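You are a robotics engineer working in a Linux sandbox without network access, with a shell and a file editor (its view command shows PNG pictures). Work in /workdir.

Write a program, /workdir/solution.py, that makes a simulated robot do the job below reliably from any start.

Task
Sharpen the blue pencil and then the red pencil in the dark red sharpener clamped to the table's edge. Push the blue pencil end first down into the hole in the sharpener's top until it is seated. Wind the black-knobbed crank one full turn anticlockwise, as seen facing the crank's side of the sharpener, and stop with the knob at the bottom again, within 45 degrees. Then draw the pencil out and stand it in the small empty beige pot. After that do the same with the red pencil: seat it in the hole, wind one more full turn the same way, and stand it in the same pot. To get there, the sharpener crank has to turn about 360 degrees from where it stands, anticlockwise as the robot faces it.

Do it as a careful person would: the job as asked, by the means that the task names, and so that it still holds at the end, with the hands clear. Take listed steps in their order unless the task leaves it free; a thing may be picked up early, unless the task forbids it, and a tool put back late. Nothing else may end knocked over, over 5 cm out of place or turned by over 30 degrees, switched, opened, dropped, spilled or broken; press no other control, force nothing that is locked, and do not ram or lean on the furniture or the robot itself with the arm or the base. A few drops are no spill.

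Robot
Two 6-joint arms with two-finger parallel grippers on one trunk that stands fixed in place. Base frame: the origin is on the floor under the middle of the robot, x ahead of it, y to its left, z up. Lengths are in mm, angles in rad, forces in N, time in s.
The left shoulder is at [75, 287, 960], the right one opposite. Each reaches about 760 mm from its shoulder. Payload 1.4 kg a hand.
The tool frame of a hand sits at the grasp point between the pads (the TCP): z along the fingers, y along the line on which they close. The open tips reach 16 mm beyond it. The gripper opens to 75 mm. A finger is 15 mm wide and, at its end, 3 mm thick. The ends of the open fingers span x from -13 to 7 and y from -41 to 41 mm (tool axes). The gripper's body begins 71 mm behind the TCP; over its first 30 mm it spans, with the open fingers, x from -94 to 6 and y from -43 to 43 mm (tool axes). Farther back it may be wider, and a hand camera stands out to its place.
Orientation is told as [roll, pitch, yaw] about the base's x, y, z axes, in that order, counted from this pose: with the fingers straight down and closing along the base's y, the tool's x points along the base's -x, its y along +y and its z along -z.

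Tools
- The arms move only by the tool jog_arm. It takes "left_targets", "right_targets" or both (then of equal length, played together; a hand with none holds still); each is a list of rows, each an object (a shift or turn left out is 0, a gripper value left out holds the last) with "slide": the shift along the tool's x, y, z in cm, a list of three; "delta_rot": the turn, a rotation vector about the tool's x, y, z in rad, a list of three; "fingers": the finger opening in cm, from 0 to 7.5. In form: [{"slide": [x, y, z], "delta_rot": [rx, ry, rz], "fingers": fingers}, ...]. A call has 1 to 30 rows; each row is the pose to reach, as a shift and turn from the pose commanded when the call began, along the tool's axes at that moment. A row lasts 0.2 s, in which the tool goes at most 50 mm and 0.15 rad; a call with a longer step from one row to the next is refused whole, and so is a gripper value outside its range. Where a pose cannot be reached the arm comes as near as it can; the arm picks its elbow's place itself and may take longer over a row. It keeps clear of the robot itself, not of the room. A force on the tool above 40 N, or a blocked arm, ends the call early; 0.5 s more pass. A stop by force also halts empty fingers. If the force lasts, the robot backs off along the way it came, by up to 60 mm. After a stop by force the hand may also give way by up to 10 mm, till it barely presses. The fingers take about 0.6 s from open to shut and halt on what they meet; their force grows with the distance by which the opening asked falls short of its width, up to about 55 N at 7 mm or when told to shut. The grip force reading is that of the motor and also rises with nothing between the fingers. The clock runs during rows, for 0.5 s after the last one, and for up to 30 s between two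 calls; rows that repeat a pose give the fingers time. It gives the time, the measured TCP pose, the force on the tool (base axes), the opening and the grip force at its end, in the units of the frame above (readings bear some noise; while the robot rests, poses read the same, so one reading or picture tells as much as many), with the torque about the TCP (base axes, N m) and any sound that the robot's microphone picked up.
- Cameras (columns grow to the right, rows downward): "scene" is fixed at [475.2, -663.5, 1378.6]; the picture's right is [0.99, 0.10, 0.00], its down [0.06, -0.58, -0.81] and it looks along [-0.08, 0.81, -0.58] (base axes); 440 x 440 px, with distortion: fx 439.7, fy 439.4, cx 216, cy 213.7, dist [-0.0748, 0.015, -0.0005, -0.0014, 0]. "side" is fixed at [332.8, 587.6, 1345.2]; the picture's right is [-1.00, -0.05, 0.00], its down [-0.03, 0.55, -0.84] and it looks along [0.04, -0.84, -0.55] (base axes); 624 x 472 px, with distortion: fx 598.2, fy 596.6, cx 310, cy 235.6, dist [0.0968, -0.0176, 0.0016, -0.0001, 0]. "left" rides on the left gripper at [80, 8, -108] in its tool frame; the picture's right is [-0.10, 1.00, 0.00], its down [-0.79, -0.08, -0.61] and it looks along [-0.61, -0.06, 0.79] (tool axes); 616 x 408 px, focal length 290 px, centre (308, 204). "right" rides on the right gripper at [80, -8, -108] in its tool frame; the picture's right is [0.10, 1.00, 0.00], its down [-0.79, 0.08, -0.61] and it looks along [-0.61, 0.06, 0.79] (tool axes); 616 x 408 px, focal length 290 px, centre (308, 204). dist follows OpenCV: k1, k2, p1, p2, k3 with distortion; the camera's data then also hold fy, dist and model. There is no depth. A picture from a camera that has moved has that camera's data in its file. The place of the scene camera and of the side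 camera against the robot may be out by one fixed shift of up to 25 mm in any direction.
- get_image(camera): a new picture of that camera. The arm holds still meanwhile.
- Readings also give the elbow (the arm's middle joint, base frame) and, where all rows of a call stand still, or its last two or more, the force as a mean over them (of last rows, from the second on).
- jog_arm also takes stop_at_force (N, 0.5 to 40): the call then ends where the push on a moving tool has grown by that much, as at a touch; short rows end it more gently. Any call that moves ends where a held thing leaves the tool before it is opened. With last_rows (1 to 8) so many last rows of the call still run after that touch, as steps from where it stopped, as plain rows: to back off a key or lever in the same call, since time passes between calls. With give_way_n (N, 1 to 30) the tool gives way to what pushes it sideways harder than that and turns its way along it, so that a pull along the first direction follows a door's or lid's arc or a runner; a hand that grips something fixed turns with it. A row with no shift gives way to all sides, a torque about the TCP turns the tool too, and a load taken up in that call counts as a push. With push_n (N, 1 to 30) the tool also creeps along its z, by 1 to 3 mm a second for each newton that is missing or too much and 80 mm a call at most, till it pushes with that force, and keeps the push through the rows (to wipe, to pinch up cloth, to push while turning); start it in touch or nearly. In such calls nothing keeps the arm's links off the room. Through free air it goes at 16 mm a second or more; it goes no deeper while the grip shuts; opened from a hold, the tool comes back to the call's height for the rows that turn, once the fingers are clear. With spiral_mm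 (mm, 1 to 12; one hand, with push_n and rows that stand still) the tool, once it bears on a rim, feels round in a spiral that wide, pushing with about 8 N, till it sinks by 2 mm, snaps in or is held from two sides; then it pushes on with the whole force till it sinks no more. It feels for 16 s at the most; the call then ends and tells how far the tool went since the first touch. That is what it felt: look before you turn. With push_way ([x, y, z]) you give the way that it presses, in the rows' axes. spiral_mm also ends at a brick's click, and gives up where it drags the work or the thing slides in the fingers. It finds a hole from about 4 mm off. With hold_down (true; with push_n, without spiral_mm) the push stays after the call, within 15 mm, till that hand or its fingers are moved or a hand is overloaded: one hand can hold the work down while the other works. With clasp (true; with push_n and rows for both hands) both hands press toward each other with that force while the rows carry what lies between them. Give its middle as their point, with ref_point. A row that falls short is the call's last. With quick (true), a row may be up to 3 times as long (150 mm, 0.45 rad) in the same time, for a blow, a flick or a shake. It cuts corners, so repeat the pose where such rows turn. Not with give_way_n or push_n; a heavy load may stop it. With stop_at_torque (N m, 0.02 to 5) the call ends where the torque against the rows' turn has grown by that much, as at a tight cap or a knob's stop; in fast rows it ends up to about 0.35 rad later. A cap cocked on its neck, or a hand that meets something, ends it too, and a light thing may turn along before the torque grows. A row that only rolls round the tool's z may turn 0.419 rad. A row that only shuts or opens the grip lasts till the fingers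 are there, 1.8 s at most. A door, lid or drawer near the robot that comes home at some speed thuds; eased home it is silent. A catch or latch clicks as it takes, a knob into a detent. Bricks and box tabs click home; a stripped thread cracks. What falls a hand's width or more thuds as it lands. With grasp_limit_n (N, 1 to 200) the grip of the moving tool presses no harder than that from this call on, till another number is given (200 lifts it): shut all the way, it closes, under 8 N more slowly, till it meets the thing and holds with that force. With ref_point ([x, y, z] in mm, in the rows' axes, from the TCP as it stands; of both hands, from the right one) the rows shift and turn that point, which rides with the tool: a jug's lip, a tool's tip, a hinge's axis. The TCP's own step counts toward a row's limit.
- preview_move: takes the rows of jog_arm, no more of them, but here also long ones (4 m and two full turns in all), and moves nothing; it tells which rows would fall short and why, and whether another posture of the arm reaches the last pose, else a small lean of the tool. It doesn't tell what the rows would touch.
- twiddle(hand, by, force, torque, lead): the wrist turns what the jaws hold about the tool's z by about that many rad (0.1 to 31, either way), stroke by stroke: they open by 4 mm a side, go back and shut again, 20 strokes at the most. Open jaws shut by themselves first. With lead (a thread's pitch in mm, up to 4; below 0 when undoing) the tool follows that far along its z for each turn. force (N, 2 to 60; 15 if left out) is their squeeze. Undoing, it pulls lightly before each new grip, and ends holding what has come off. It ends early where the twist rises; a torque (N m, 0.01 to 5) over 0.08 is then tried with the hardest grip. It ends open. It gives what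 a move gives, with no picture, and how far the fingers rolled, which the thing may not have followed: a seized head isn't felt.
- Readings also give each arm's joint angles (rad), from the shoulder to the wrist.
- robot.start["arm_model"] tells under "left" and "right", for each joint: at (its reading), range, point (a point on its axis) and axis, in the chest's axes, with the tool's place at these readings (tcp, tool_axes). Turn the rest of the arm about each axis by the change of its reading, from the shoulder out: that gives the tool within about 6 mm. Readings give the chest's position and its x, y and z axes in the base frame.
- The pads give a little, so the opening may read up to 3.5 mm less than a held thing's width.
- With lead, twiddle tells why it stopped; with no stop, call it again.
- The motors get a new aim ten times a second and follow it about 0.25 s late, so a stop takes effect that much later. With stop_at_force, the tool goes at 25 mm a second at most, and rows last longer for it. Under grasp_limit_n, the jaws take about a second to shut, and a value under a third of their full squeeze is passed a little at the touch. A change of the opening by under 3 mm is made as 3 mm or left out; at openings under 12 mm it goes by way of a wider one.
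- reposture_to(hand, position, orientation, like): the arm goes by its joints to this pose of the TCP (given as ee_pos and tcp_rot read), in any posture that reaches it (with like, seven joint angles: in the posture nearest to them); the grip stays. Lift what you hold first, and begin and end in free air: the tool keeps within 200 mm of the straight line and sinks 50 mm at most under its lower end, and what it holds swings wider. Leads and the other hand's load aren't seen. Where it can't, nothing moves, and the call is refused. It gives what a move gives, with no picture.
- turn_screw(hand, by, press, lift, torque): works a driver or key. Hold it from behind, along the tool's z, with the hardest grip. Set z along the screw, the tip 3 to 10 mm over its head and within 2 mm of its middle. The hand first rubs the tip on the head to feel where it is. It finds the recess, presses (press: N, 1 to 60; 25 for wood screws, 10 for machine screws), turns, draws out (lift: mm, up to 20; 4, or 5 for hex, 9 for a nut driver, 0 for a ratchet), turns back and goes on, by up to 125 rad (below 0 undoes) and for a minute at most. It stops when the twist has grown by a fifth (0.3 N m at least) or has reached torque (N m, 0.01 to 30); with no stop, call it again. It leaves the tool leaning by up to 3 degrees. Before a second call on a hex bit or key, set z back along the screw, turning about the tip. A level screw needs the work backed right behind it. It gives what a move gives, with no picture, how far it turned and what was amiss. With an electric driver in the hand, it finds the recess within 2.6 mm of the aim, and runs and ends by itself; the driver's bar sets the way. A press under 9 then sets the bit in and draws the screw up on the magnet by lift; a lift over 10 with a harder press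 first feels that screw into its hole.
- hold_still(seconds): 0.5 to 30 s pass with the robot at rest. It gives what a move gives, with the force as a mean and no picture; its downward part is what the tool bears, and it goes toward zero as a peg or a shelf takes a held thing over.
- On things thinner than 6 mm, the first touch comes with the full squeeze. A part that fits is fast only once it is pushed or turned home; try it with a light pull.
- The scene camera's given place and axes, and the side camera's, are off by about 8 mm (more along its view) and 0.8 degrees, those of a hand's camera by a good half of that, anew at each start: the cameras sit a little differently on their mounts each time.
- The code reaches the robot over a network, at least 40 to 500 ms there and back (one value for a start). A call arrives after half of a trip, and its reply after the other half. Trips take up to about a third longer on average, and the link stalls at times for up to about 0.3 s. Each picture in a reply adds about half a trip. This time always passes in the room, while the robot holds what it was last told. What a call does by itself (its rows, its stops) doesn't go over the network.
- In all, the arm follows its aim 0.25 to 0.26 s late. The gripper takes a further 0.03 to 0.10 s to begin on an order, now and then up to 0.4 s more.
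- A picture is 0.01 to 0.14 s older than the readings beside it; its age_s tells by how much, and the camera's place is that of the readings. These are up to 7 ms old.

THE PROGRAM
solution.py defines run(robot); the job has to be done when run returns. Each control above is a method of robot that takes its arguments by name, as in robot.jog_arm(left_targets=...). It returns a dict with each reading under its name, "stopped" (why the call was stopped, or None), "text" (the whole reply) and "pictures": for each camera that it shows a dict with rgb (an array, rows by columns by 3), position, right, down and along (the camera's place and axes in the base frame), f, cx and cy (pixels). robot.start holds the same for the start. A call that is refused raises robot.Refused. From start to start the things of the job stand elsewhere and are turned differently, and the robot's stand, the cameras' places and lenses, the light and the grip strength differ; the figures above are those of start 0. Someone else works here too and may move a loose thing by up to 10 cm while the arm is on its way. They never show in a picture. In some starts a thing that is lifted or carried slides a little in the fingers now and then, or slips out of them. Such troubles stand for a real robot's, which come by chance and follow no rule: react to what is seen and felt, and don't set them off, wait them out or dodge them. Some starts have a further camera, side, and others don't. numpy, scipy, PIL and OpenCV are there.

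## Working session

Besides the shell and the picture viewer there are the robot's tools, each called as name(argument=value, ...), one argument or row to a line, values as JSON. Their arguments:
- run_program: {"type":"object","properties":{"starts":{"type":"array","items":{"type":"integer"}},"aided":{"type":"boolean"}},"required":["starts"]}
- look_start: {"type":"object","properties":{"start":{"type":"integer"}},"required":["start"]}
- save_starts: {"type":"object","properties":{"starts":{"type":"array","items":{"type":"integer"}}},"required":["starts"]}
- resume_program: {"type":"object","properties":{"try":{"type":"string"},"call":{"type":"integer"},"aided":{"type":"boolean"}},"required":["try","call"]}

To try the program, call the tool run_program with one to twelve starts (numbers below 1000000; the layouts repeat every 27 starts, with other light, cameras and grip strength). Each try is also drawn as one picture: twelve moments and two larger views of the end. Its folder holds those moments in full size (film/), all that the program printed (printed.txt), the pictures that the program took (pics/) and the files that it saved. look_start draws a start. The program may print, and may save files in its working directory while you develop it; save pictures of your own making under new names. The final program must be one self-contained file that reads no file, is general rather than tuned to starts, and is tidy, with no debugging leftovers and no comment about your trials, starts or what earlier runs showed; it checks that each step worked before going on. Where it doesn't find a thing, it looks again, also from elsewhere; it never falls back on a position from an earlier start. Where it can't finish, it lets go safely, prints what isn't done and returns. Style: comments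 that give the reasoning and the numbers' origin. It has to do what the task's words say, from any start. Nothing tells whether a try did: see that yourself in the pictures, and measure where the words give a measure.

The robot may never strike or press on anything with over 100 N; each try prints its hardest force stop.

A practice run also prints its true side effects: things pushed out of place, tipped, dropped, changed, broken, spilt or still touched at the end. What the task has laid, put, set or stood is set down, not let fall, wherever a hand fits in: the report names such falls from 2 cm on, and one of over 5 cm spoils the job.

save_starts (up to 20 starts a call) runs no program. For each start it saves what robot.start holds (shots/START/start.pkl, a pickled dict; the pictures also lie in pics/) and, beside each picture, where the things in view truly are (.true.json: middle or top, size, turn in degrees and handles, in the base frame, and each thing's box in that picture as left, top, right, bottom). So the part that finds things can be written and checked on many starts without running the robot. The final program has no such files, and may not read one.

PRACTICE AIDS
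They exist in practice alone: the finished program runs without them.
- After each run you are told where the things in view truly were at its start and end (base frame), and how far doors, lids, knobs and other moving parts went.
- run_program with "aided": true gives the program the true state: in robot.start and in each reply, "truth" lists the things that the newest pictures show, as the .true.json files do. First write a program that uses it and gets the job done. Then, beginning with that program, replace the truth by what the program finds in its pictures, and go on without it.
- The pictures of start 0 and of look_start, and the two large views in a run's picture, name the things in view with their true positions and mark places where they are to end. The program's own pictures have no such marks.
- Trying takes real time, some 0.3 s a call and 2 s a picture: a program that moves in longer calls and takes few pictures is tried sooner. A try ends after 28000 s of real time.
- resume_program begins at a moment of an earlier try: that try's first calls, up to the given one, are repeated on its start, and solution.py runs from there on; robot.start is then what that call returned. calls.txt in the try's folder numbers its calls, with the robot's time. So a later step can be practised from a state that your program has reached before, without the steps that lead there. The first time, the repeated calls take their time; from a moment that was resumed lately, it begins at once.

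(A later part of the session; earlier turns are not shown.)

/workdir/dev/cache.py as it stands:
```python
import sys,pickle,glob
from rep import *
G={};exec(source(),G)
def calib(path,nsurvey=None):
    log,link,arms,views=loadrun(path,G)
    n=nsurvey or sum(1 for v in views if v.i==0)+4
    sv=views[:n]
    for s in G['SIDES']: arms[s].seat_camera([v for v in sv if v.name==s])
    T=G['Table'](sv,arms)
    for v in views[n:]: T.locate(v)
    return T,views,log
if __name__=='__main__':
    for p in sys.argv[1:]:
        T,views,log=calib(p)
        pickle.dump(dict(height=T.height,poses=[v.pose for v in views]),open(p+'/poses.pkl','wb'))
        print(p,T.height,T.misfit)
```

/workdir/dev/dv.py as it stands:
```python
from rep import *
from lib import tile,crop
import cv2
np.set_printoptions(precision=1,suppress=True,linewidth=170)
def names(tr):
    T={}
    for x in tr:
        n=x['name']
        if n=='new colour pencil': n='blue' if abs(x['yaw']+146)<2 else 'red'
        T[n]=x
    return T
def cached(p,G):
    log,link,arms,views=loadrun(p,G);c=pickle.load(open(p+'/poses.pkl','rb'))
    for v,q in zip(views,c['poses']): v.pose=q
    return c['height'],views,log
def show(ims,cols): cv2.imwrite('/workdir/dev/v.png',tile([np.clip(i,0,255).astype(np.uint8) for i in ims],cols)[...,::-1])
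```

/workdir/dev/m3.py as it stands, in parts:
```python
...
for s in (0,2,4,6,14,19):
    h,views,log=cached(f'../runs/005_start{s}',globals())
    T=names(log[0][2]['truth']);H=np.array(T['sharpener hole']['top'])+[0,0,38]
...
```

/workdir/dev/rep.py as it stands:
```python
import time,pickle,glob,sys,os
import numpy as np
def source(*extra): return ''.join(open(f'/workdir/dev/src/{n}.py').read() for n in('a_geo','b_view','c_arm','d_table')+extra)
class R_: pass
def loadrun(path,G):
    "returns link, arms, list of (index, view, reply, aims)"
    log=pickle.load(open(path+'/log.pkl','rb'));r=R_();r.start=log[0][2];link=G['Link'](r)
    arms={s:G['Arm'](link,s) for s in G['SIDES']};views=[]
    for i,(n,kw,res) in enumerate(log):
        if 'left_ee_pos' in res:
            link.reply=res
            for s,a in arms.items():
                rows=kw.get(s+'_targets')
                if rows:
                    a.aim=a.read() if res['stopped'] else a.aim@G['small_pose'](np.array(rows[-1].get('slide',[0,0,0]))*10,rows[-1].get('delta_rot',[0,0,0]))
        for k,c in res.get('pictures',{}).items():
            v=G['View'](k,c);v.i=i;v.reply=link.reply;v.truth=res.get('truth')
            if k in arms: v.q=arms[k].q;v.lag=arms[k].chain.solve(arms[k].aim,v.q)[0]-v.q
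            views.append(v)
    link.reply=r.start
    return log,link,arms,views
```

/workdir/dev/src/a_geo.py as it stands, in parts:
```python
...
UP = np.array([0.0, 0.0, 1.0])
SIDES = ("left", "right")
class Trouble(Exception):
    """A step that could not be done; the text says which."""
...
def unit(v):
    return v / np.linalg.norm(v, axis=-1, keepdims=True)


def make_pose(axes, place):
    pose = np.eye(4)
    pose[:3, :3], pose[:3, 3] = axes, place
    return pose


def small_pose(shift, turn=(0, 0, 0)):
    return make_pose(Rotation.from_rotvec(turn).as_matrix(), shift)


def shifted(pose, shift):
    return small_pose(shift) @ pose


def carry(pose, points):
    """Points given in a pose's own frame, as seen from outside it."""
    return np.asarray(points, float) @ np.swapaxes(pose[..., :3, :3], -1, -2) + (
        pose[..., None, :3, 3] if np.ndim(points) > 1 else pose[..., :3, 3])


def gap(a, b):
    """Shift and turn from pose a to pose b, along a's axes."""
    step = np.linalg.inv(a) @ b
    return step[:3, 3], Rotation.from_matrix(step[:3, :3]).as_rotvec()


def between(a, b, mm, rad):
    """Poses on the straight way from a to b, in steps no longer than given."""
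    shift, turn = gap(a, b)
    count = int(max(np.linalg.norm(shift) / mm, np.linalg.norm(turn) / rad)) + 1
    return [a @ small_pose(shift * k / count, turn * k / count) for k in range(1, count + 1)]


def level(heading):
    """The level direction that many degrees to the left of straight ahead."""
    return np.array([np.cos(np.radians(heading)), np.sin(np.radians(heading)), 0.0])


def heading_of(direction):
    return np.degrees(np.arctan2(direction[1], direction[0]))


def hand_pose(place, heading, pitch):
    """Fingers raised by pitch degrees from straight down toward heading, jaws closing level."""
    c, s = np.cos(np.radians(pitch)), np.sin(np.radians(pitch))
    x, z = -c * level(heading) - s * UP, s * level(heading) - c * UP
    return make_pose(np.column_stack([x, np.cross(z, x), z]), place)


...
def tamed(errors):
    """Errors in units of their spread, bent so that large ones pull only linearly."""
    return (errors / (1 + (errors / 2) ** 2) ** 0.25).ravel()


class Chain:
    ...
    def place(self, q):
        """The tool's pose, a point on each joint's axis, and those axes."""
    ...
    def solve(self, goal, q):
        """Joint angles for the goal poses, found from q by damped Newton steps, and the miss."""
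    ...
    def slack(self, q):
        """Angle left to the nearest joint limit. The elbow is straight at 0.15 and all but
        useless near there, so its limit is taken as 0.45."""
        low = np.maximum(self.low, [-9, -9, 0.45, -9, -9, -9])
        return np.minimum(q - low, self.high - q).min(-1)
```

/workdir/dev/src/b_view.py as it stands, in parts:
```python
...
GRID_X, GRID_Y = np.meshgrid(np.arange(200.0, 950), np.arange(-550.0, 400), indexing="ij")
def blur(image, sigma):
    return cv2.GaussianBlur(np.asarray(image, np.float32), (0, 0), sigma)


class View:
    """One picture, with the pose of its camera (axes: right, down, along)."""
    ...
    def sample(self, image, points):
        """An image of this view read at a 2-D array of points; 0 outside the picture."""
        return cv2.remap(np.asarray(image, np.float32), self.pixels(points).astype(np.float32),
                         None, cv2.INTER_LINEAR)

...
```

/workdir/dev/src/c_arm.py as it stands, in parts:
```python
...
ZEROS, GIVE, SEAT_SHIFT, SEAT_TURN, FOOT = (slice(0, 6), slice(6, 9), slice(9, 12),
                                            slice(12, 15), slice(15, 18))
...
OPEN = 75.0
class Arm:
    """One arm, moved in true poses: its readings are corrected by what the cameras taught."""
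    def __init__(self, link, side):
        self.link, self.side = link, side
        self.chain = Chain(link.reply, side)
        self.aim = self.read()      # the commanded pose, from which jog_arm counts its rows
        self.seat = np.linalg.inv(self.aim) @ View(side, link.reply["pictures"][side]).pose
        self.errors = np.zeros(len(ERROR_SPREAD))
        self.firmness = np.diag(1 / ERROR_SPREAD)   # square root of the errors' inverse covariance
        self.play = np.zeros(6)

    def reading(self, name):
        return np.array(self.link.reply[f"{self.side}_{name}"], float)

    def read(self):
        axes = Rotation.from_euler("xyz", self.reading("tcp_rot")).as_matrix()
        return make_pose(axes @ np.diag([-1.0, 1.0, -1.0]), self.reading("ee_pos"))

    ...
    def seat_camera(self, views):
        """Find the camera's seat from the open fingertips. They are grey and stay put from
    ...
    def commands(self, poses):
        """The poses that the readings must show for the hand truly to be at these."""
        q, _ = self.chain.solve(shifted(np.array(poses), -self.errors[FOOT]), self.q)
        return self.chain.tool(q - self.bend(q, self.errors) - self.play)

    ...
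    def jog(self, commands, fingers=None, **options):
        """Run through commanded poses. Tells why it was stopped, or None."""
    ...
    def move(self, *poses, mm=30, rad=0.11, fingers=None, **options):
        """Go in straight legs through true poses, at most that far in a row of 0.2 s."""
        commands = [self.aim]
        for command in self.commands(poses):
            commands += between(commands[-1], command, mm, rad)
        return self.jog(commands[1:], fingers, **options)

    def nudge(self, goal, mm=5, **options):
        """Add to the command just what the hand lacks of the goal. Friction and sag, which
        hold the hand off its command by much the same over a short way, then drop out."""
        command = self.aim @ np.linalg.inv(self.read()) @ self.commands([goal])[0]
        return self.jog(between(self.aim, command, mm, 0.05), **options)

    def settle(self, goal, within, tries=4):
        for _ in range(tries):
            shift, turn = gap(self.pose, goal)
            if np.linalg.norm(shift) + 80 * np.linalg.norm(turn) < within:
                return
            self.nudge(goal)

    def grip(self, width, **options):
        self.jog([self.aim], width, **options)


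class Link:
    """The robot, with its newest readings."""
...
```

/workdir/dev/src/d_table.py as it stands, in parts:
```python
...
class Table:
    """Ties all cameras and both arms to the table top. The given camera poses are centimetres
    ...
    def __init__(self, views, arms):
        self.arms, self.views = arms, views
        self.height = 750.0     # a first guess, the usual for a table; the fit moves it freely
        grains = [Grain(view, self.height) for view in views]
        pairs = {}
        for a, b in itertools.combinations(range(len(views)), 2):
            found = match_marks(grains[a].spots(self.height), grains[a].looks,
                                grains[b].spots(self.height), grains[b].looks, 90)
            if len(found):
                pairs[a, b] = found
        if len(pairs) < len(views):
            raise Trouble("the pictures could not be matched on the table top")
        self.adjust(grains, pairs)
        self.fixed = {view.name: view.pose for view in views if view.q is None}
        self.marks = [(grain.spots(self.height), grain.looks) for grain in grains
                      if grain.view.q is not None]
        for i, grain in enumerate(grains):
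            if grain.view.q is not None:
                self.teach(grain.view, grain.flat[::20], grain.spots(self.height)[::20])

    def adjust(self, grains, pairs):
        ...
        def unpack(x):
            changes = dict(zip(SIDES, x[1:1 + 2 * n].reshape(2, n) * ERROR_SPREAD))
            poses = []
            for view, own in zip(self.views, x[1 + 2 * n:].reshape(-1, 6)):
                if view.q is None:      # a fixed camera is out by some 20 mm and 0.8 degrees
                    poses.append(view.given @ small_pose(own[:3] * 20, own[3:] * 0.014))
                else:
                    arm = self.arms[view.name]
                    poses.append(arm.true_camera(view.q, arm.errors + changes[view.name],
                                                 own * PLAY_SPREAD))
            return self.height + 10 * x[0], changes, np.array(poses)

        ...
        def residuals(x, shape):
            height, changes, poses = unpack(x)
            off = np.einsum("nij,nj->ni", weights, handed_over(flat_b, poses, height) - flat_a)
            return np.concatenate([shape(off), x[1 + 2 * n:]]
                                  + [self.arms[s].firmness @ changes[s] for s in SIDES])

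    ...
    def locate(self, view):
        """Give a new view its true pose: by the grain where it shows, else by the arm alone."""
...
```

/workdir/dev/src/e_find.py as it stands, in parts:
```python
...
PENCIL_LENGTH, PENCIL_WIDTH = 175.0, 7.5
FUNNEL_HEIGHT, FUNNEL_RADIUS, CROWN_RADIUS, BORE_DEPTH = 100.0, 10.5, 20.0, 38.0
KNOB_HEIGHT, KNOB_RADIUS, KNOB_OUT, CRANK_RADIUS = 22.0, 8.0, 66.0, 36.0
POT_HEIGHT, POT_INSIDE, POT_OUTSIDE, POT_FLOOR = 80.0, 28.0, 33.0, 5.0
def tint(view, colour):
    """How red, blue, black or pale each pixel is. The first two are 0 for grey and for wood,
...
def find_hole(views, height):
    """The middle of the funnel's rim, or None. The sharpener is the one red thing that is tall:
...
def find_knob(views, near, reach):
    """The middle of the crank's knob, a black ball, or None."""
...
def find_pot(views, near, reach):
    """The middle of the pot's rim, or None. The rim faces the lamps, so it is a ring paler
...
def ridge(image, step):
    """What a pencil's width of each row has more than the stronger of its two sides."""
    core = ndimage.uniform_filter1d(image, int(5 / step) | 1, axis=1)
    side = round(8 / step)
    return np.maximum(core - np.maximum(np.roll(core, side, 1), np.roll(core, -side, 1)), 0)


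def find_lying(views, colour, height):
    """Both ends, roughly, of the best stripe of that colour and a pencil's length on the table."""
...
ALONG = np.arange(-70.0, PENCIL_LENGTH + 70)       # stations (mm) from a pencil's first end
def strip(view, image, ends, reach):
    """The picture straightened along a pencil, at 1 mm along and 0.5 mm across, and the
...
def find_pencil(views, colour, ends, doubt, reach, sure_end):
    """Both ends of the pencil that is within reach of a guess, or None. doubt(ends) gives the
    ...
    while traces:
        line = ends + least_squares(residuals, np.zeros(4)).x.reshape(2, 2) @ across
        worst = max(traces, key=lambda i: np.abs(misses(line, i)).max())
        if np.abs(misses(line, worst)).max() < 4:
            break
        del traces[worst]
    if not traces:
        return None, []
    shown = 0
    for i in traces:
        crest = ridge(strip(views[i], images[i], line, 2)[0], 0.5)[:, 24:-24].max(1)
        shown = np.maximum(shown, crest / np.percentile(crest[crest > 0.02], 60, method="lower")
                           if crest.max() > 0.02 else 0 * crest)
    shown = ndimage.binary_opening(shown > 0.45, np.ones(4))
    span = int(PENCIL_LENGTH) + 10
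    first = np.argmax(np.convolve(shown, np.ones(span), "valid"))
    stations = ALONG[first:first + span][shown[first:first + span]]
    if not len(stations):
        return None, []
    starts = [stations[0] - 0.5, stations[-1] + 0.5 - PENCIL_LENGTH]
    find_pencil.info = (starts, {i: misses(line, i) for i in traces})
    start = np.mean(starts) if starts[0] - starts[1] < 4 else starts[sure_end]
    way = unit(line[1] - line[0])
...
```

View /workdir/dev/v.png

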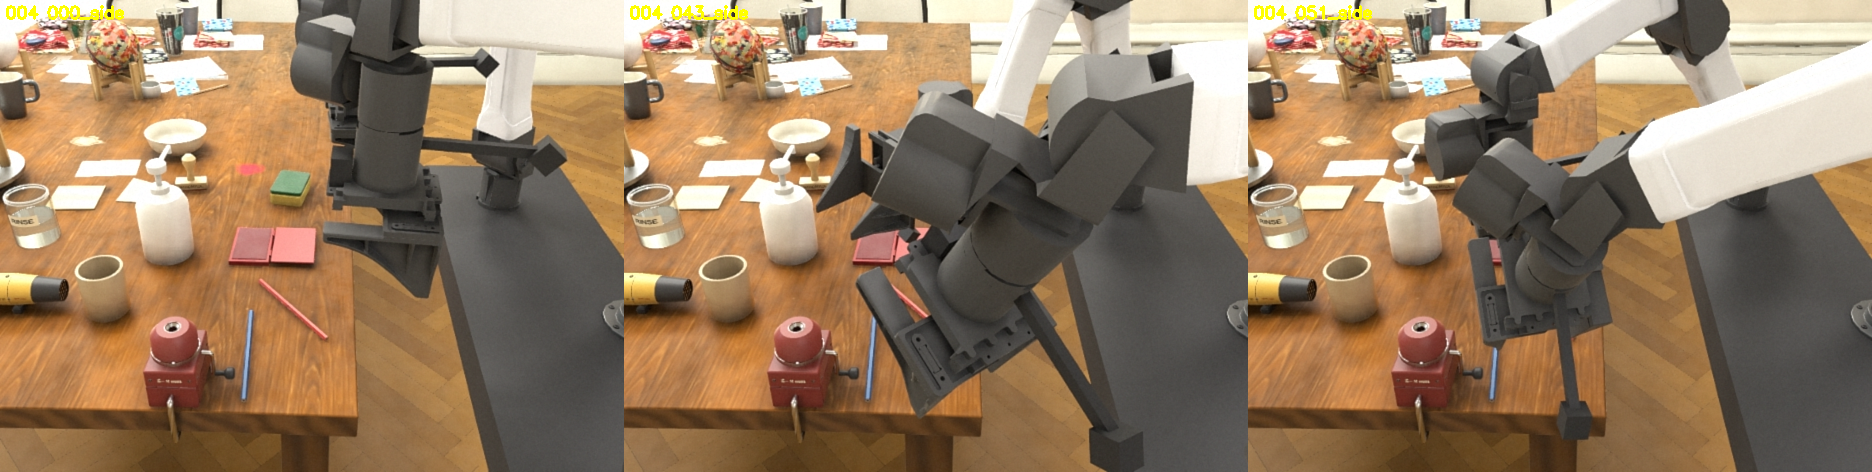

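```bash
cd /workdir/dev; cat > src/f_room.py <<'EOF'
# ---------------------------------------------------------------- keeping clear

# The hand as balls (x, y, z, radius in tool axes), drawn round it as the fixed cameras show it.
# A finger's y counts outward from its pad; its first two balls may go down to the table.
FINGER_BALLS = np.array([[-3, 2, 11, 7], [-5, 5, -8, 9], [-15, 9, -33, 15], [-10, 18, -58, 17],
                         [-45, 15, -55, 18], [-82, 15, -62, 14]], float)
HAND_BALLS = np.array([[-78, -28, -85, 19], [-78, 28, -85, 19], [-10, -28, -85, 19],
                       [-10, 28, -85, 19], [-44, 0, -115, 32], [-44, 0, -155, 32],
                       [-44, 0, -195, 34], [-100, 0, -190, 40], [10, 0, -115, 12],
                       [45, 0, -115, 12], [86, 0, -116, 22]], float)
CELL = 8.0      # mm, the grain of the map of things


def pencil_points(ends):
    return np.linspace(ends[0], ends[1], 15)


def arm_balls(arm, q, width, held=None):
    """Middles and radii of balls that fill an arm from the elbow on, and a pencil that it holds."""
    fingers = FINGER_BALLS + [0, width / 2, 0, 0]
    balls = [np.stack([fingers, fingers * [1, -1, 1, 1]], 1).reshape(-1, 4), HAND_BALLS]
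    if held is not None:
        balls.insert(0, np.insert(pencil_points(held), 3, PENCIL_WIDTH / 2, axis=1))
    balls = np.concatenate(balls)
    tool, joints, _ = arm.chain.place(q)
    share = np.linspace(0, 1, 6)[:, None]
    forearm = joints[..., 3:4, :] * (1 - share) + joints[..., 2:3, :] * share
    return (np.concatenate([carry(tool, balls[:, :3]), forearm], -2),
            np.concatenate([balls[:, 3], np.full(6, 42.0)]))


class Room:
    """What stands on the table. The things of the job are known shapes; anything else is
    whatever space no camera could see the wood through."""

    def __init__(self, views, height, hole, knob, pot):
        self.height, self.hole, self.knob, self.pot = height, hole, knob, pot
        self.pencils = {}       # ends of the pencils that are in no hand, by colour
        self.corner = np.array([GRID_X[0, 0], GRID_Y[0, 0], height + CELL / 2])
        shape = (int(GRID_X.shape[0] / CELL), int(GRID_X.shape[1] / CELL), int(230 / CELL))
        cells = self.corner + CELL * np.moveaxis(np.indices(shape), 0, -1)
        full = self.known(cells) > 25       # the known shapes' blurred outlines are left out
        seen = np.zeros(shape)
        for view in views:
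            wood = cv2.erode(view.wood().astype(np.uint8), np.ones((3, 3)))
            sight = view.sample(np.dstack([wood, np.ones_like(wood)]),
                                cells.reshape(shape[0], -1, 3)).reshape(shape + (2,))
            full &= sight[..., 0] < 0.5
            seen += sight[..., 1]
        parts, _ = ndimage.label(full & (seen > 2.5))
        full = np.isin(parts, parts[..., 0][parts[..., 0] > 0])    # nothing floats
        full[..., 0] = False        # paper and stains aren't in the way
        self.free = ndimage.distance_transform_edt(~full) * CELL - CELL / 2

    def known(self, points):
        """Distance from the sharpener and the pot, taken as upright cylinders."""
        crank = (self.hole + 2.5 * self.knob) / 3.5
        cylinders = [(self.hole, 48, 64), (self.hole, 29, FUNNEL_HEIGHT), (crank, 6, 62),
                     (self.knob, KNOB_RADIUS, KNOB_HEIGHT + KNOB_RADIUS),
                     (self.pot, POT_OUTSIDE, POT_HEIGHT)]
        distances = []
        for middle, radius, top in cylinders:
            out = np.linalg.norm(points[..., :2] - middle[:2], axis=-1) - radius
            over = points[..., 2] - self.height - top
            distances.append(np.hypot(np.maximum(out, 0), np.maximum(over, 0))
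                             + np.minimum(np.maximum(out, over), 0))
        return np.min(distances, 0)

    def distance(self, points):
        index = np.moveaxis((points - self.corner) / CELL, -1, 0)
        above = np.maximum(index[2] - self.free.shape[2], 0) * CELL
        distances = [self.known(points),
                     ndimage.map_coordinates(self.free, index, order=1, mode="nearest") + above]
        for ends in self.pencils.values():
            distances.append(cKDTree(pencil_points(ends)).query(points)[0] - PENCIL_WIDTH / 2)
        return np.min(distances, 0)

    def ease(self, arm, poses, width, held=None, other=None):
        """How comfortably an arm takes these poses: 1 with 30 mm and 0.25 rad to spare, 0 where
        it touches something or a joint is at its end."""
        q, miss = arm.chain.solve(np.array(poses), arm.chain.rest_q)
        middles, radii = arm_balls(arm, q, width, held)
        room = self.distance(middles) - radii
        body = slice(-len(HAND_BALLS) - 2 * len(FINGER_BALLS) - 2, None)
        room[..., body] = np.minimum(room, middles[..., 2] - self.height - radii)[..., body]
        if other is not None:
            # The arms are held 15 mm farther apart, since both may be off.
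            others, sizes = arm_balls(other, other.q, other.width)
            apart = np.linalg.norm(middles[..., None, :] - others, axis=-1) - sizes
            room = np.minimum(room, apart.min(-1) - radii - 15)
        ease = np.minimum(room.min(-1) / 30, arm.chain.slack(q) / 0.25)
        return np.where(miss < 1, np.minimum(ease, 1), -9)


EOF
python3 - <<'EOF'
import re
p='/workdir/dev/src/e_find.py';s=open(p).read()
s=s.replace('''    shown = 0
    for i in traces:
        crest = ridge(strip(views[i], images[i], line, 2)[0], 0.5)[:, 24:-24].max(1)
        shown = np.maximum(shown, crest / np.percentile(crest[crest > 0.02], 60, method="lower")
                           if crest.max() > 0.02 else 0 * crest)
    shown = ndimage.binary_opening(shown > 0.45, np.ones(4))
''','''    # The ends are left to the sharper views; blur draws a pencil out.
    sharp = {i: views[i].focal[0] / np.linalg.norm(line[0] - views[i].eye) for i in traces}
    shown = np.zeros(len(ALONG), bool)
    for i in traces:
        crest = ridge(strip(views[i], images[i], line, 2)[0], 0.5)[:, 24:-24].max(1)
        if sharp[i] > 0.7 * max(sharp.values()) and crest.max() > 0.02:
            shown |= crest > 0.5 * np.median(crest[crest > 0.02])
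    shown = ndimage.binary_opening(shown, np.ones(4))
''')
open(p,'w').write(s)
p='/workdir/dev/src/d_table.py';s=open(p).read()
s=s.replace('''            return np.concatenate([shape(off), x[1 + 2 * n:]]''','''            return np.concatenate([shape(off), tamed(x[:1]), x[1 + 2 * n:]]''').replace("self.height + 10 * x[0]","self.height + 4 * x[0]").replace("# a first guess, the usual for a table; the fit moves it freely","# the usual for a table: a weak hint that the fit may overrule")
open(p,'w').write(s)
EOF
(python3 cache.py ../runs/005_start{0,2,4} & python3 cache.py ../runs/005_start{6,14,19}; wait)
cat > m4.py <<'EOF'
from dv import *
exec(source('e_find','f_room'))
ims=[]
for s in (0,2,4,6,14,19):
    h,views,log=cached(f'../runs/005_start{s}',globals())
    sv=views[:8];hole=find_hole(sv,h);k=find_knob(sv,hole+[-66,0,-78],(20,30,12));p=find_pot(sv,np.array([600,-100,h+80]),(300,400,4))
    t=time.time();R=Room(sv,h,hole,k,p);print(time.time()-t)
    top=((R.free<0)*np.arange(1,R.free.shape[2]+1)).max(2)*CELL
    im=cv2.applyColorMap(np.uint8(top*255/230),cv2.COLORMAP_JET)[...,::-1];im=cv2.resize(im,None,fx=4,fy=4,interpolation=0)
    for n,x in names(log[0][2]['truth']).items():
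        c=np.array(x.get('centre',x.get('top')));u=(int((c[1]+550)/2),int((c[0]-200)/2));cv2.circle(im,u,3,(255,255,255),-1);cv2.putText(im,n[:9],u,0,0.35,(255,255,255))
    ims.append(im)
show(ims,3)
EOF
python3 m4.py | tail -1
```

```text
../runs/005_start0 748.0497189118873 0.3219961953396141
../runs/005_start2 750.9590736672646 0.3784166554053691
../runs/005_start4 747.5561773152214 0.3456119385502522
../runs/005_start6 749.354748886868 0.3744874499893433
../runs/005_start14 744.9867606116129 0.3723221417387758
../runs/005_start19 748.9760092384116 0.3709762957758345
0.357189416885376
```

View /workdir/dev/v.png

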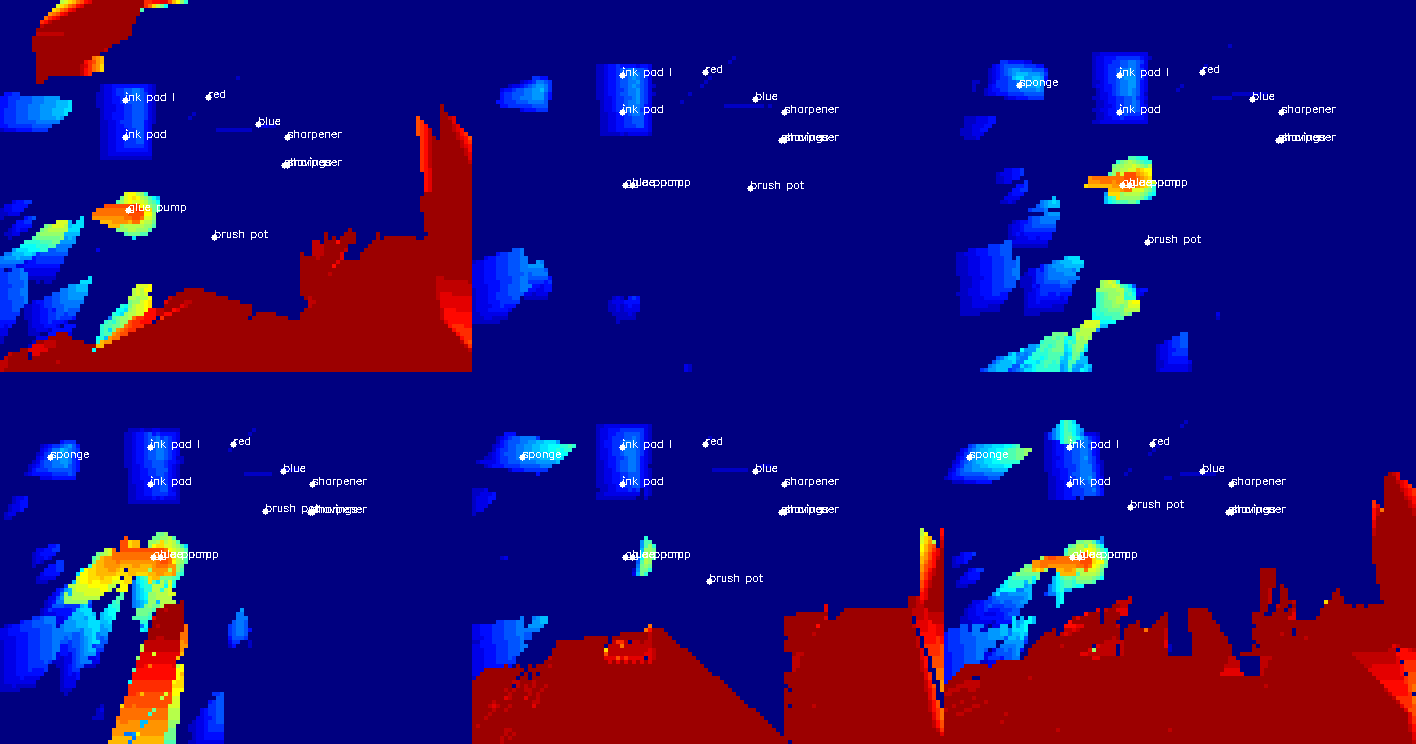

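```bash
cd /workdir/dev; python3 - <<'EOF'
p='/workdir/dev/src/f_room.py';s=open(p).read()
s=s.replace('''            wood = cv2.erode(view.wood().astype(np.uint8), np.ones((3, 3)))
            sight = view.sample(np.dstack([wood, np.ones_like(wood)]),
                                cells.reshape(shape[0], -1, 3)).reshape(shape + (2,))
            full &= sight[..., 0] < 0.5
            seen += sight[..., 1]
''','''            # Under warm light white passes for wood, but never for this picture's deepest half.
            r, _, b = blur(view.rgb, 1.0).transpose(2, 0, 1)
            depth, wood = 1 - b / (r + 1), view.wood()
            wood &= depth > 0.85 * np.median(depth[wood])
            layers = np.dstack([cv2.erode(np.uint8(wood), np.ones((3, 3))), tint(view, "black") < 0.5])
            sight = view.sample(layers, cells.reshape(shape[0], -1, 3)).reshape(shape + (2,))
            full &= sight[..., 0] < 0.5
            # Black is the robot itself, and a flat line of sight would end on a wall anyway.
            seen += sight[..., 1] * (unit(view.eye - cells)[..., 2] > 0.35)
''').replace("seen > 2.5","seen > 1.5")
open(p,'w').write(s)
EOF
python3 m4.py | tail -1
```

```text
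0.7991781234741211
```

View /workdir/dev/v.png

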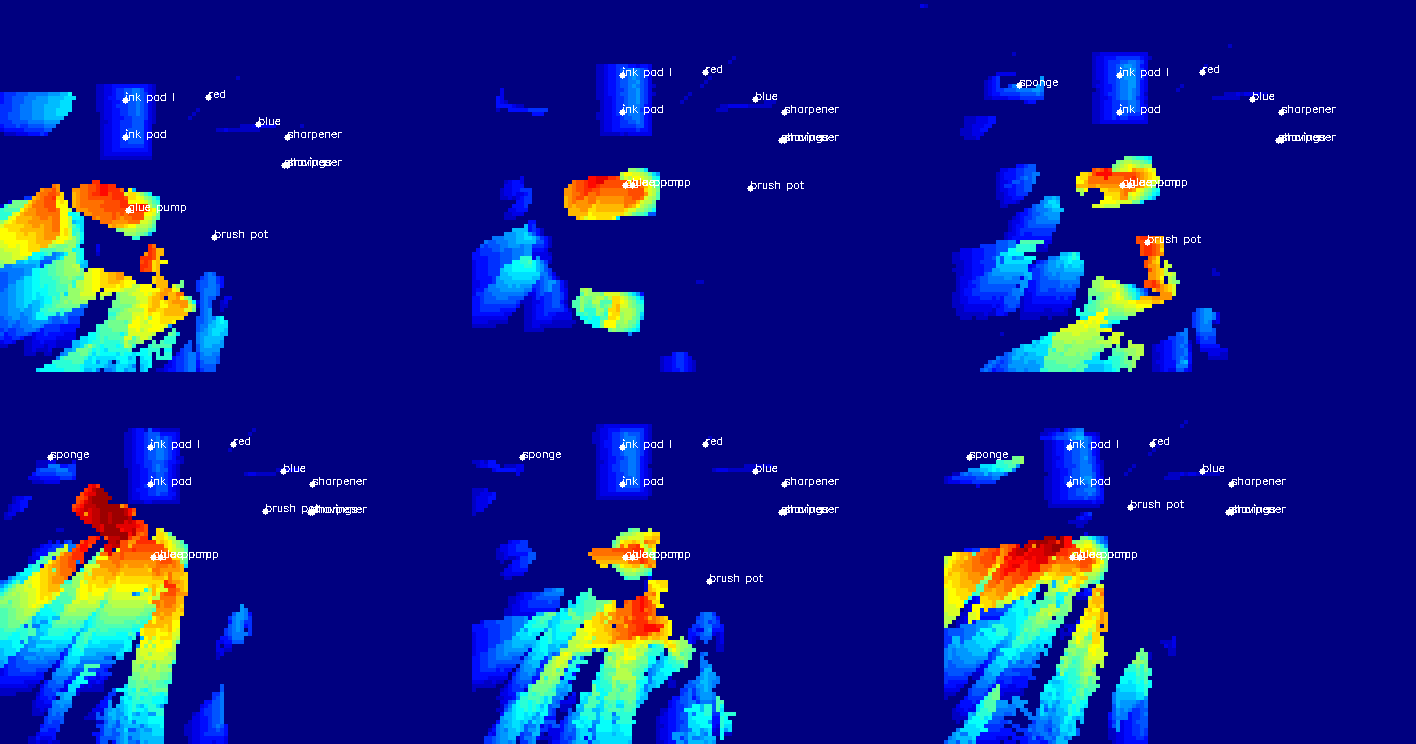

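```bash
cd /workdir/dev; python3 - <<'EOF'
p='/workdir/dev/src/f_room.py';s=open(p).read()
a=s.index("        cells = self.corner + CELL");b=s.index("    def known(")
s=s[:a]+'''        self.cells = self.corner + CELL * np.moveaxis(np.indices(shape), 0, -1)
        self.empty, self.witnesses = np.zeros(shape, bool), np.zeros(shape)
        self.carve(views)

    def carve(self, views):
        shape = self.empty.shape
        for view in views:
            # Under warm light white passes for wood, but it is far paler than the wood beside it.
            r, _, b = blur(view.rgb, 1.0).transpose(2, 0, 1)
            depth, wood = 1 - b / (r + 1), view.wood()
            if wood.mean() < 0.15:
                continue
            wood &= depth > 0.85 * np.median(depth[wood])
            layers = np.dstack([ndimage.binary_erosion(wood), tint(view, "black") < 0.5])
            sight = view.sample(layers, self.cells.reshape(shape[0], -1, 3)).reshape(shape + (2,))
            self.empty |= sight[..., 0] > 0.5
            # Black is the robot itself, and a flat line of sight would end on a wall anyway.
            self.witnesses += sight[..., 1] * (unit(view.eye - self.cells)[..., 2] > 0.35)
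        full = ~self.empty & (self.witnesses > 1.5) & (self.known(self.cells) > 25)
        # Nothing floats: a cell counts within 40 mm beside and 64 mm above a solid column.
        solid = np.logical_and.accumulate(full, axis=2).sum(2)
        solid = ndimage.grey_dilation(np.where(solid > 2, solid + 8, solid), size=11)
        full &= np.arange(shape[2]) < solid[..., None]
        full[..., :1] = False       # paper and stains aren't in the way
        self.free = ndimage.distance_transform_edt(~full) * CELL - CELL / 2

'''+s[b:]
open(p,'w').write(s)
EOF
python3 m4.py | tail -1; python3 - <<'EOF'
import cv2
im=cv2.imread('/workdir/dev/v.png');cv2.imwrite('/workdir/dev/v.png',cv2.resize(im,None,fx=.7,fy=.7,interpolation=cv2.INTER_AREA))
EOF
```

```text
0.49508166313171387
```

View /workdir/dev/v.png

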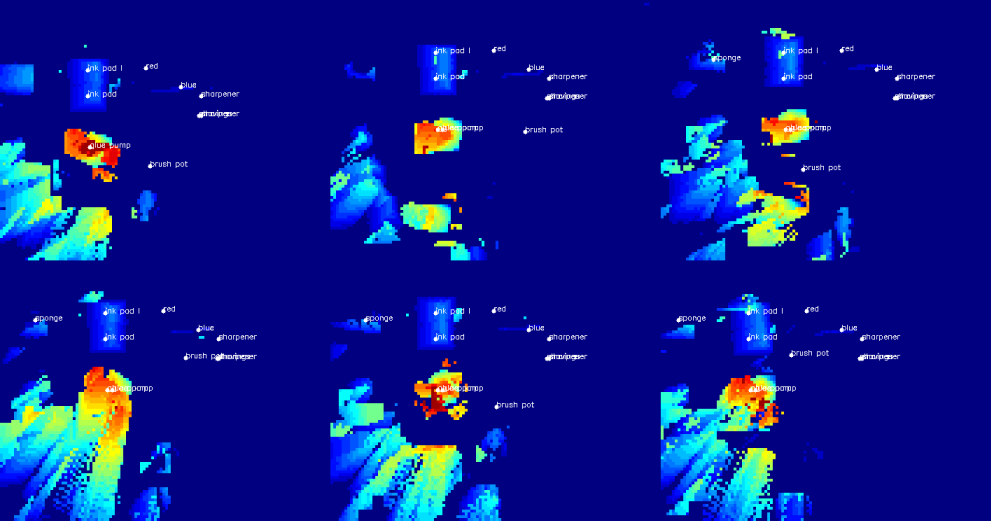

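```bash
cd /workdir/dev; python3 - <<'EOF'
p='/workdir/dev/src/f_room.py';s=open(p).read()
s=s.replace('''        full[..., :1] = False ''','''        parts, _ = ndimage.label(full)
        full &= np.isin(parts, parts[..., 0])
        full[..., :1] = False ''')
open(p,'w').write(s)
p='/workdir/dev/src/c_arm.py';s=open(p).read()
s=s.replace('''        q, _ = self.chain.solve(shifted(np.array(poses), -self.errors[FOOT]), self.q)''','''        q, _ = self.chain.solve(shifted(np.array(poses), -self.errors[FOOT]), self.chain.rest_q)''')
s=s.replace('''        self.play = np.zeros(6)

''','''        self.play = np.zeros(6)
        self.held = None        # ends of the pencil in the fingers (tool axes), lower end first

''')
open(p,'w').write(s)
EOF
cat > src/g_job.py <<'EOF'
# ---------------------------------------------------------------- the job

# Hand poses (place, heading, pitch) that show the near part of the table from four sides.
SURVEY = [{"left": ([370, 130, 1000], -25, 20), "right": ([370, -130, 1000], 25, 20)},
          {"left": ([480, 200, 1000], -75, 25), "right": ([490, -150, 1020], -10, 28)}]
# Where an idle hand waits, out of the other's way and with the work in view.
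ASIDE = {"left": ([360, 260, 1020], -45, 15), "right": ([360, -270, 1020], 35, 15)}
HEADINGS = np.arange(-120.0, 121, 10)
NARROW = 28.0       # mm: an opening that takes a pencil with 10 mm to spare on either side


def best_of(scores):
    return np.unravel_index(np.argmax(scores), np.shape(scores))


def bring(held, tip, way, heading):
    """The hand's pose that puts a held pencil's lower end at tip and points it along way."""
    own = unit(held[1] - held[0])
    axes = hand_pose(np.zeros(3), heading, np.degrees(np.arctan2(-own[0], -own[2])))[:3, :3]
    turn = np.cross(axes @ own, way)
    turn *= np.arctan2(np.linalg.norm(turn), axes @ own @ way) / (np.linalg.norm(turn) + 1e-9)
    axes = Rotation.from_rotvec(turn).as_matrix() @ axes
    return make_pose(axes, tip - axes @ held[0])


def in_hand(pose, ends):
    return carry(np.linalg.inv(pose), ends)


class Job:
    def __init__(self, robot):
        self.robot, self.link = robot, Link(robot)
        self.arms = {side: Arm(self.link, side) for side in SIDES}
        self.fixed = [name for name in robot.start["pictures"] if name not in SIDES]
        self.table = self.room = None

    def other(self, arm):
        return self.arms[SIDES[arm.side == "left"]]

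    # ---- looking

    def view(self, name, data):
        view = View(name, data)
        if name in SIDES:
            view.q = self.arms[name].q
        if self.table:
            self.table.locate(view)
        note_view(view)
        return view

    def look(self, *names):
        return [self.view(name, self.robot.get_image(camera=name)["pictures"][name])
                for name in names]

    def survey(self):
        views = [self.view(name, data) for name, data in self.robot.start["pictures"].items()]
        for stop in SURVEY:
            for side in SIDES:
                self.arms[side].move(hand_pose(*stop[side]))
            views += self.look(*SIDES)
        for side in SIDES:
            self.arms[side].seat_camera([view for view in views if view.name == side])
        self.table = Table(views, self.arms)
        height = self.table.height
        hole = find_hole(views, height)
        pot = find_pot(views, np.array([575, -75, height + POT_HEIGHT]), (330, 430, 4))
        if hole is None or pot is None:
            raise Trouble("the sharpener or the pot was not found")
        knob = find_knob(views, hole + [-KNOB_OUT, 0, KNOB_HEIGHT - FUNNEL_HEIGHT], (12, 35, 9))
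        if knob is None:
            raise Trouble("the crank's knob was not found")
        self.room = Room(views, height, hole, knob, pot)
        for colour in ("blue", "red"):
            self.room.pencils[colour] = self.see_lying(views, colour)
        note("survey", height, hole, knob - hole, pot)

    def see_lying(self, views, colour):
        guess = find_lying(views, colour, self.table.height)
        ends, _ = find_pencil(views, colour, guess, lambda ends: ends[:, 2] - guess[:, 2], 15, 1)
        return ends

    # ---- moving about

    def travel(self, arm, goal, fingers=None):
        """Take a hand to a pose through free air, by the first way that has room to spare."""
        start, width = arm.pose, max(arm.width, fingers or 0)
        aside = hand_pose(*ASIDE[arm.side])

        def raised(pose, rise):
            return shifted(pose, UP * max(0, min(start[2, 3], goal[2, 3]) + rise - pose[2, 3]))

        routes = [[goal]]
        routes += [[raised(start, rise), raised(goal, rise), goal] for rise in (50, 100, 160, 220)]
        routes += [[raised(start, rise), aside, raised(goal, rise), goal] for rise in (60, 150)]
        eases = []
        for route in routes:
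            poses = [start]
            for pose in route:
                poses += between(poses[-1], pose, 15, 0.1)
            ease = self.room.ease(arm, poses, width, arm.held, self.other(arm))
            # Near its two ends a route can't be roomier than they are.
            steps = 0.25 * np.arange(len(poses))
            asked = np.minimum(0.8, np.minimum(ease[0] + steps, ease[-1] + steps[::-1]) - 0.25)
            eases.append(np.min(ease - asked))
            if eases[-1] >= 0:
                break
        note("travel", arm.side, np.array(eases) * 10)
        if max(eases) < -0.6:
            raise Trouble(f"the {arm.side} hand found no free way")
        stopped = arm.move(*routes[np.argmax(eases)], fingers=fingers)
        if stopped:
            raise Trouble(f"the {arm.side} hand was stopped on its way: {stopped}")

    def step_aside(self, arm):
        self.travel(arm, hand_pose(*ASIDE[arm.side]))

    def watch(self, arm, target, heading):
        """Place an empty hand so that what stands at target shows between its open fingers,
        looking as nearly along heading as it can."""
        poses, scores = [], []
        for turn, back in itertools.product(HEADINGS, (100, 140, 190)):
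            poses.append(hand_pose(target - back * level(turn) + (0.6 * back + 35) * UP, turn, 35))
            scores.append(-abs(turn - heading) / 80 - back / 400)
        ease = self.room.ease(arm, poses, OPEN, other=self.other(arm))
        best = np.argmax(scores + 2 * np.minimum(ease, 0.8))
        note("watch", arm.side, heading, heading_of(poses[best][:3, 2]), ease[best])
        self.travel(arm, poses[best], OPEN)

    # ---- a pencil from the table into the sharpener

    def plan_pick(self, ends):
        """Choose the arm, its grip on a lying pencil and the heading of its hand over the hole.
        The end that is to go down points to the camera's side: only so can the wrist raise it."""
        seat = self.room.hole - BORE_DEPTH * UP
        plans = []
        for arm in self.arms.values():
            picks, holds, likes = [], [], []
            for lean, length, (tip, top) in itertools.product((0, 10, 20, -10), (100, 115, 130),
                                                              (ends, ends[::-1])):
                way = unit((top - tip) * [1, 1, 0])
                pose = hand_pose(np.zeros(3), heading_of(way), -lean)
                # The lowest corner of the fingertips, 20 mm wide and 16 mm out, meets the table.
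                corners = carry(pose, [[-13, 0, 16], [7, 0, 16]])
                pose[:3, 3] = tip + length * way - corners.mean(0)
                pose[2, 3] = self.table.height - corners[:, 2].min()
                picks.append(pose)
                holds.append(in_hand(pose, [tip, top]))
                likes.append(-abs(lean) / 100 - abs(length - 120) / 200)
            picking = np.minimum(self.room.ease(arm, picks, NARROW),
                                 self.room.ease(arm, shifted(np.array(picks), 90 * UP), NARROW))
            poses = [[bring(held, seat, UP, heading) for heading in HEADINGS] for held in holds]
            seating = self.room.ease(arm, poses, NARROW)
            # Each hand comes from its own side, so that the other can look on at a right angle.
            aside = abs(HEADINGS - (45 if arm.side == "right" else -45)) / 200
            scores = (np.minimum(picking[:, None], seating) + (picking[:, None] + seating) / 4
                      + np.array(likes)[:, None] - aside)
            i, k = best_of(scores)
            plans.append((scores[i, k], min(picking[i], seating[i, k]), arm, picks[i], holds[i],
                          HEADINGS[k]))
            note("plan", arm.side, scores[i, k], picking[i], seating[i, k], holds[i].ravel(), HEADINGS[k])
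        _, ease, *plan = max(plans, key=lambda plan: plan[0])
        if ease < 0:
            raise Trouble("no hand can get at the pencil")
        return plan

    def pick(self, colour):
        ends = self.room.pencils.pop(colour)
        arm, grasp, held, heading = self.plan_pick(ends)
        self.step_aside(self.other(arm))
        self.travel(arm, shifted(grasp, 90 * UP), NARROW)
        for rise in (90, 20):
            guess = carry(grasp, held)
            views = self.look(arm.side)
            ends, _ = find_pencil(views, colour, guess, lambda ends: ends[:, 2] - guess[:, 2], 20, 1)
            note("relook", rise, (ends - guess).ravel(), find_pencil.info[0], np.concatenate(gap(shifted(grasp, rise * UP), arm.pose)))
            turn = np.radians(heading_of(ends[1] - ends[0]) - heading_of(guess[1] - guess[0]))
            grasp = (small_pose(ends.mean(0) * [1, 1, 0], turn * UP)
                     @ shifted(grasp, -guess.mean(0) * [1, 1, 0]))
            arm.nudge(shifted(grasp, (20 if rise > 20 else 4) * UP), mm=12)
        arm.settle(shifted(grasp, 4 * UP), 2, 2)
        note("low", np.concatenate(gap(grasp, arm.pose)), arm.reading("wrist_force"))
        stopped = arm.jog([arm.aim] * 8, push_n=3)
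        note("pushed", stopped, np.concatenate(gap(grasp, arm.pose)), arm.reading("wrist_force"), self.link.reply["text"][:150])
        arm.aim = arm.read()
        arm.grip(0)
        note("grip", arm.width, arm.reading("grasp_force"), np.concatenate(gap(grasp, arm.pose)))
        arm.held = in_hand(arm.pose, ends) * [1, 0, 1]
        arm.move(shifted(grasp, 40 * UP), mm=12)
        note("lifted", arm.width, np.concatenate(gap(shifted(grasp, 40 * UP), arm.pose)))
        return arm, heading

    def see_held(self, arm, colour, views, reach):
        """Measure the pencil in a hand. It lies between the pads, but may have slid and swung."""
        pose, held = arm.pose, arm.held

        def doubt(ends):
            ends = in_hand(pose, ends)
            return np.concatenate([ends[:, 1] / [6, 3], (ends - held)[:, [0, 2]].ravel() / [30, 30, 10, 10]])

        ends, seen = find_pencil(views, colour, carry(pose, held), doubt, reach, 0)
        if ends is None:
            raise Trouble(f"the {colour} pencil was not seen in the hand")
        arm.held = in_hand(pose, ends)
        note("held", (arm.held - held).ravel(), find_pencil.info, "tip-hole", ends[0] - self.room.hole)
        note_truth(self, colour, ends)

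    def seat(self, arm, colour, heading):
        hole, watcher = self.room.hole, self.other(arm)
        sense = 1 if watcher.side == "right" else -1
        self.travel(arm, bring(arm.held, hole + 30 * UP, UP, heading))
        views = []
        for angle in (60, 110):
            self.watch(watcher, hole, heading + sense * angle)
            views += self.look(watcher.side)
        self.see_held(arm, colour, views + self.look(*self.fixed), 30)
        for rise in (20, 8):
            arm.settle(bring(arm.held, hole + rise * UP, UP, heading), 1.5)
            self.see_held(arm, colour, self.look(watcher.side, *self.fixed), 10)
        arm.settle(bring(arm.held, hole + 4 * UP, UP, heading), 1.0, 2)
        for depth in (8, 20, 32, 38, 43, 48):
            goal = bring(arm.held, hole - depth * UP, UP, heading)
            stopped = arm.nudge(goal)
            note("down", depth, stopped, carry(arm.pose, arm.held[0]) - hole, arm.reading("wrist_force"), "lag", (arm.aim - arm.read())[:3, 3])
        self.look(watcher.side)
        note_truth(self, colour, carry(arm.pose, arm.held))
        arm.grip(NARROW)
        ends, arm.held = carry(arm.pose, arm.held), None
        arm.move(arm.pose @ small_pose([0, 0, -60]), mm=15)
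        self.room.pencils[colour] = ends
        self.see_standing(colour, self.look(watcher.side, *self.fixed))

    def see_standing(self, colour, views):
        """Measure the pencil in the sharpener by its upper end."""
        guess = self.room.hole + np.outer([-BORE_DEPTH, PENCIL_LENGTH - BORE_DEPTH], UP)

        def doubt(ends):
            off = (ends - guess)[:, :2]
            return np.concatenate([(0.9 * off[0] + 0.1 * off[1]) / 1.5, off[1] / 10])

        ends, _ = find_pencil(views, colour, guess, doubt, 20, 1)
        note("standing", (ends - guess).ravel(), find_pencil.info)
        note_truth(self, colour, ends)
        self.room.pencils[colour] = ends
        return ends

    # ---- the crank

    def crank(self):
        arm, room = self.arms["left"], self.room
        inward = unit((room.hole - room.knob) * [1, 1, 0])
        right = np.cross(inward, UP)
        heading = heading_of(inward)
        self.step_aside(self.other(arm))
        self.travel(arm, hand_pose(room.knob - 45 * inward + 40 * UP, heading, 38), 36)
        views = self.look(arm.side, self.other(arm).side)
        knob = find_knob(views, room.knob, (8, 8, 8))
        note("knob", knob - room.knob, find_knob.votes)
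        grasp = hand_pose(room.knob - 2 * inward, heading, 45) @ small_pose([3, 0, -8])
        arm.move(grasp @ small_pose([0, 0, -25]), mm=12)
        arm.settle(grasp @ small_pose([0, 0, -12]), 2)
        arm.settle(grasp, 2, 2)
        self.look(arm.side, self.other(arm).side)
        note("at knob", np.concatenate(gap(grasp, arm.pose)))
        arm.grip(0, grasp_limit_n=20)
        note("grip", arm.width, arm.reading("grasp_force"), np.concatenate(gap(grasp, arm.pose)))
        start = arm.commands([grasp])[0]
        for quarter in range(4):
            angles = np.radians(90 * quarter + np.arange(10, 91, 10))
            shifts = CRANK_RADIUS * (np.outer(np.sin(angles), right) + np.outer(1 - np.cos(angles), UP))
            stopped = arm.jog(list(arm.commands([shifted(grasp, shift) for shift in shifts])))
            self.look(arm.side, self.other(arm).side)
            note("quarter", stopped, arm.width, arm.pose[:3, 3] - grasp[:3, 3] - shifts[-1], arm.reading("wrist_force"), truth_of(self, "sharpener crank").get("now"))
        arm.grip(36, grasp_limit_n=200)
        arm.move(arm.pose @ small_pose([0, 0, -50]), mm=12)
        self.look(arm.side)
        note("after", truth_of(self, "sharpener crank").get("now"))


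def run(robot):
    job = Job(robot)
    job.survey()
    arm, heading = job.pick("blue")
    job.seat(arm, "blue", heading)
    job.crank()
EOF
cat > src/z_rec.py <<'EOF'


# ---- development recorder (not part of the final program)
import pickle, time, traceback
np.set_printoptions(precision=1, suppress=True, linewidth=250)
VIEWS = []; NOTES = []
def fmt(x):
    if isinstance(x, (float, np.floating)): return "%.2f" % x if abs(x) < 3 else "%.1f" % x
    if isinstance(x, np.ndarray): return fmt(x.tolist())
    if isinstance(x, dict): return "{" + " ".join("%s:%s" % (k, fmt(v)) for k, v in x.items()) + "}"
    if isinstance(x, (list, tuple)): return "[" + " ".join("%.1f" % v if isinstance(v, float) else fmt(v) for v in x) + "]"
    return str(x)
def note(*a):
    NOTES.append("%d %s" % (len(REC.log) - 1, " ".join(fmt(x) for x in a)))
def note_view(v): VIEWS.append((len(REC.log) - 1, v))
def truth_of(job, name):
    for x in REC.truth or []:
        if x["name"] == name: return x
    return {}
def note_truth(job, colour, ends):
    H = truth_of(job, "sharpener hole")
    if H: note_truth.off = job.room.hole - H["top"] - 38 * UP
    for x in REC.truth or []:
        if "pencil" in x["name"]:
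            d = ends.mean(0) - note_truth.off - x["centre"]
            if np.linalg.norm(d) < 40: note("   est-truth", d, "tilt", x.get("tilt"), "z", x.get("foot_top_z"))
class Recorder:
    def __init__(self, robot):
        self._r = robot; self.start = robot.start; self.Refused = robot.Refused
        self.log = [("start", {}, robot.start)]; self.truth = robot.start.get("truth")
    def __getattr__(self, name):
        f = getattr(self._r, name)
        def g(**kw):
            res = f(**kw); self.log.append((name, kw, res))
            if res.get("truth"): self.truth = res["truth"]
            if res.get("stopped"): note("STOPPED", res["stopped"])
            return res
        return g
_run = run
def run(robot):
    global REC
    REC = Recorder(robot)
    try: _run(REC)
    except Exception: note(traceback.format_exc()); print(traceback.format_exc()[-400:])
    finally:
        pickle.dump(REC.log, open("log.pkl", "wb"))
        pickle.dump([(i, v.name, v.pose) for i, v in VIEWS], open("views.pkl", "wb"))
        open("notes.txt", "w").write("\n".join(NOTES) + "\n")
EOF
cat > mk.sh <<'EOF'
#!/bin/bash
cd /workdir/dev/src; cat a_geo.py b_view.py c_arm.py d_table.py e_find.py f_room.py g_job.py z_rec.py > /workdir/solution.py; python3 -m py_compile /workdir/solution.py
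EOF
./mk.sh
cat > m5.py <<'EOF'
from dv import *
exec(source('e_find','f_room','g_job'))
note=print
for s in (0,4,6):
    h,views,log=cached(f'../runs/005_start{s}',globals())
    r=R_();r.start=log[0][2];j=Job(r);j.table=R_();j.table.height=h
    sv=views[:8];hole=find_hole(sv,h);k=find_knob(sv,hole+[-66,0,-78],(20,30,12));p=find_pot(sv,np.array([600,-100,h+80]),(300,400,4))
    j.room=Room(sv,h,hole,k,p)
    for c in('blue','red'):
        t=time.time();j.plan_pick(j.see_lying(sv,c));print(time.time()-t)
EOF
python3 m5.py
```

```text
plan left -0.4697364891436513 -0.435789191314921 1.0 [125.3   0.   36.8 -47.    0.    6.3] -50.0
plan right 0.44547078002507073 0.21637662402005658 1.0 [127.    0.   12.4 -48.    0.   12.5] 40.0
1.5204057693481445
plan left -5.429427140654365 -4.503541712523491 1.0 [112.   -0.   12.6 -63.   -0.   12.8] -50.0
plan right 1.4500000000000002 1.0 1.0 [112.   -0.   12.6 -63.   -0.   12.8] 40.0
1.2544445991516113
plan left 0.2333451271582814 0.10667610172662509 1.0 [110.6  -0.   34.2 -61.8   0.    3.8] -50.0
plan right -0.13578408727765398 -0.026649457912794716 0.19011094045335764 [109.9   0.   -5.7 -62.4   0.   24.6] 40.0
1.3432061672210693
plan left 1.1205941019083432 0.8455483781244615 0.854634517011065 [112.   -0.   12.4 -63.    0.   12.4] -70.0
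plan right 1.4500000000000002 1.0 1.0 [112.    0.   12.4 -63.   -0.   12.4] 40.0
1.3403425216674805
plan left -0.022162079921233334 -0.12954808667001697 0.8590921136651515 [127.    0.   12.4 -48.   -0.   12.5] -50.0
plan right 0.18806556431898083 0.1704524514551847 1.0 [119.2   0.   60.3 -45.3   0.    0.5] 40.0
1.1950805187225342
plan left -1.2157056935341157 0.2849614108775518 -0.8895568370028029 [124.7   0.   -8.5 -47.7   0.   21.9] -50.0
plan right 1.4500000000000002 1.0 1.0 [112.    0.   12.3 -63.    0.   12.3] 40.0
1.4265859127044678
```

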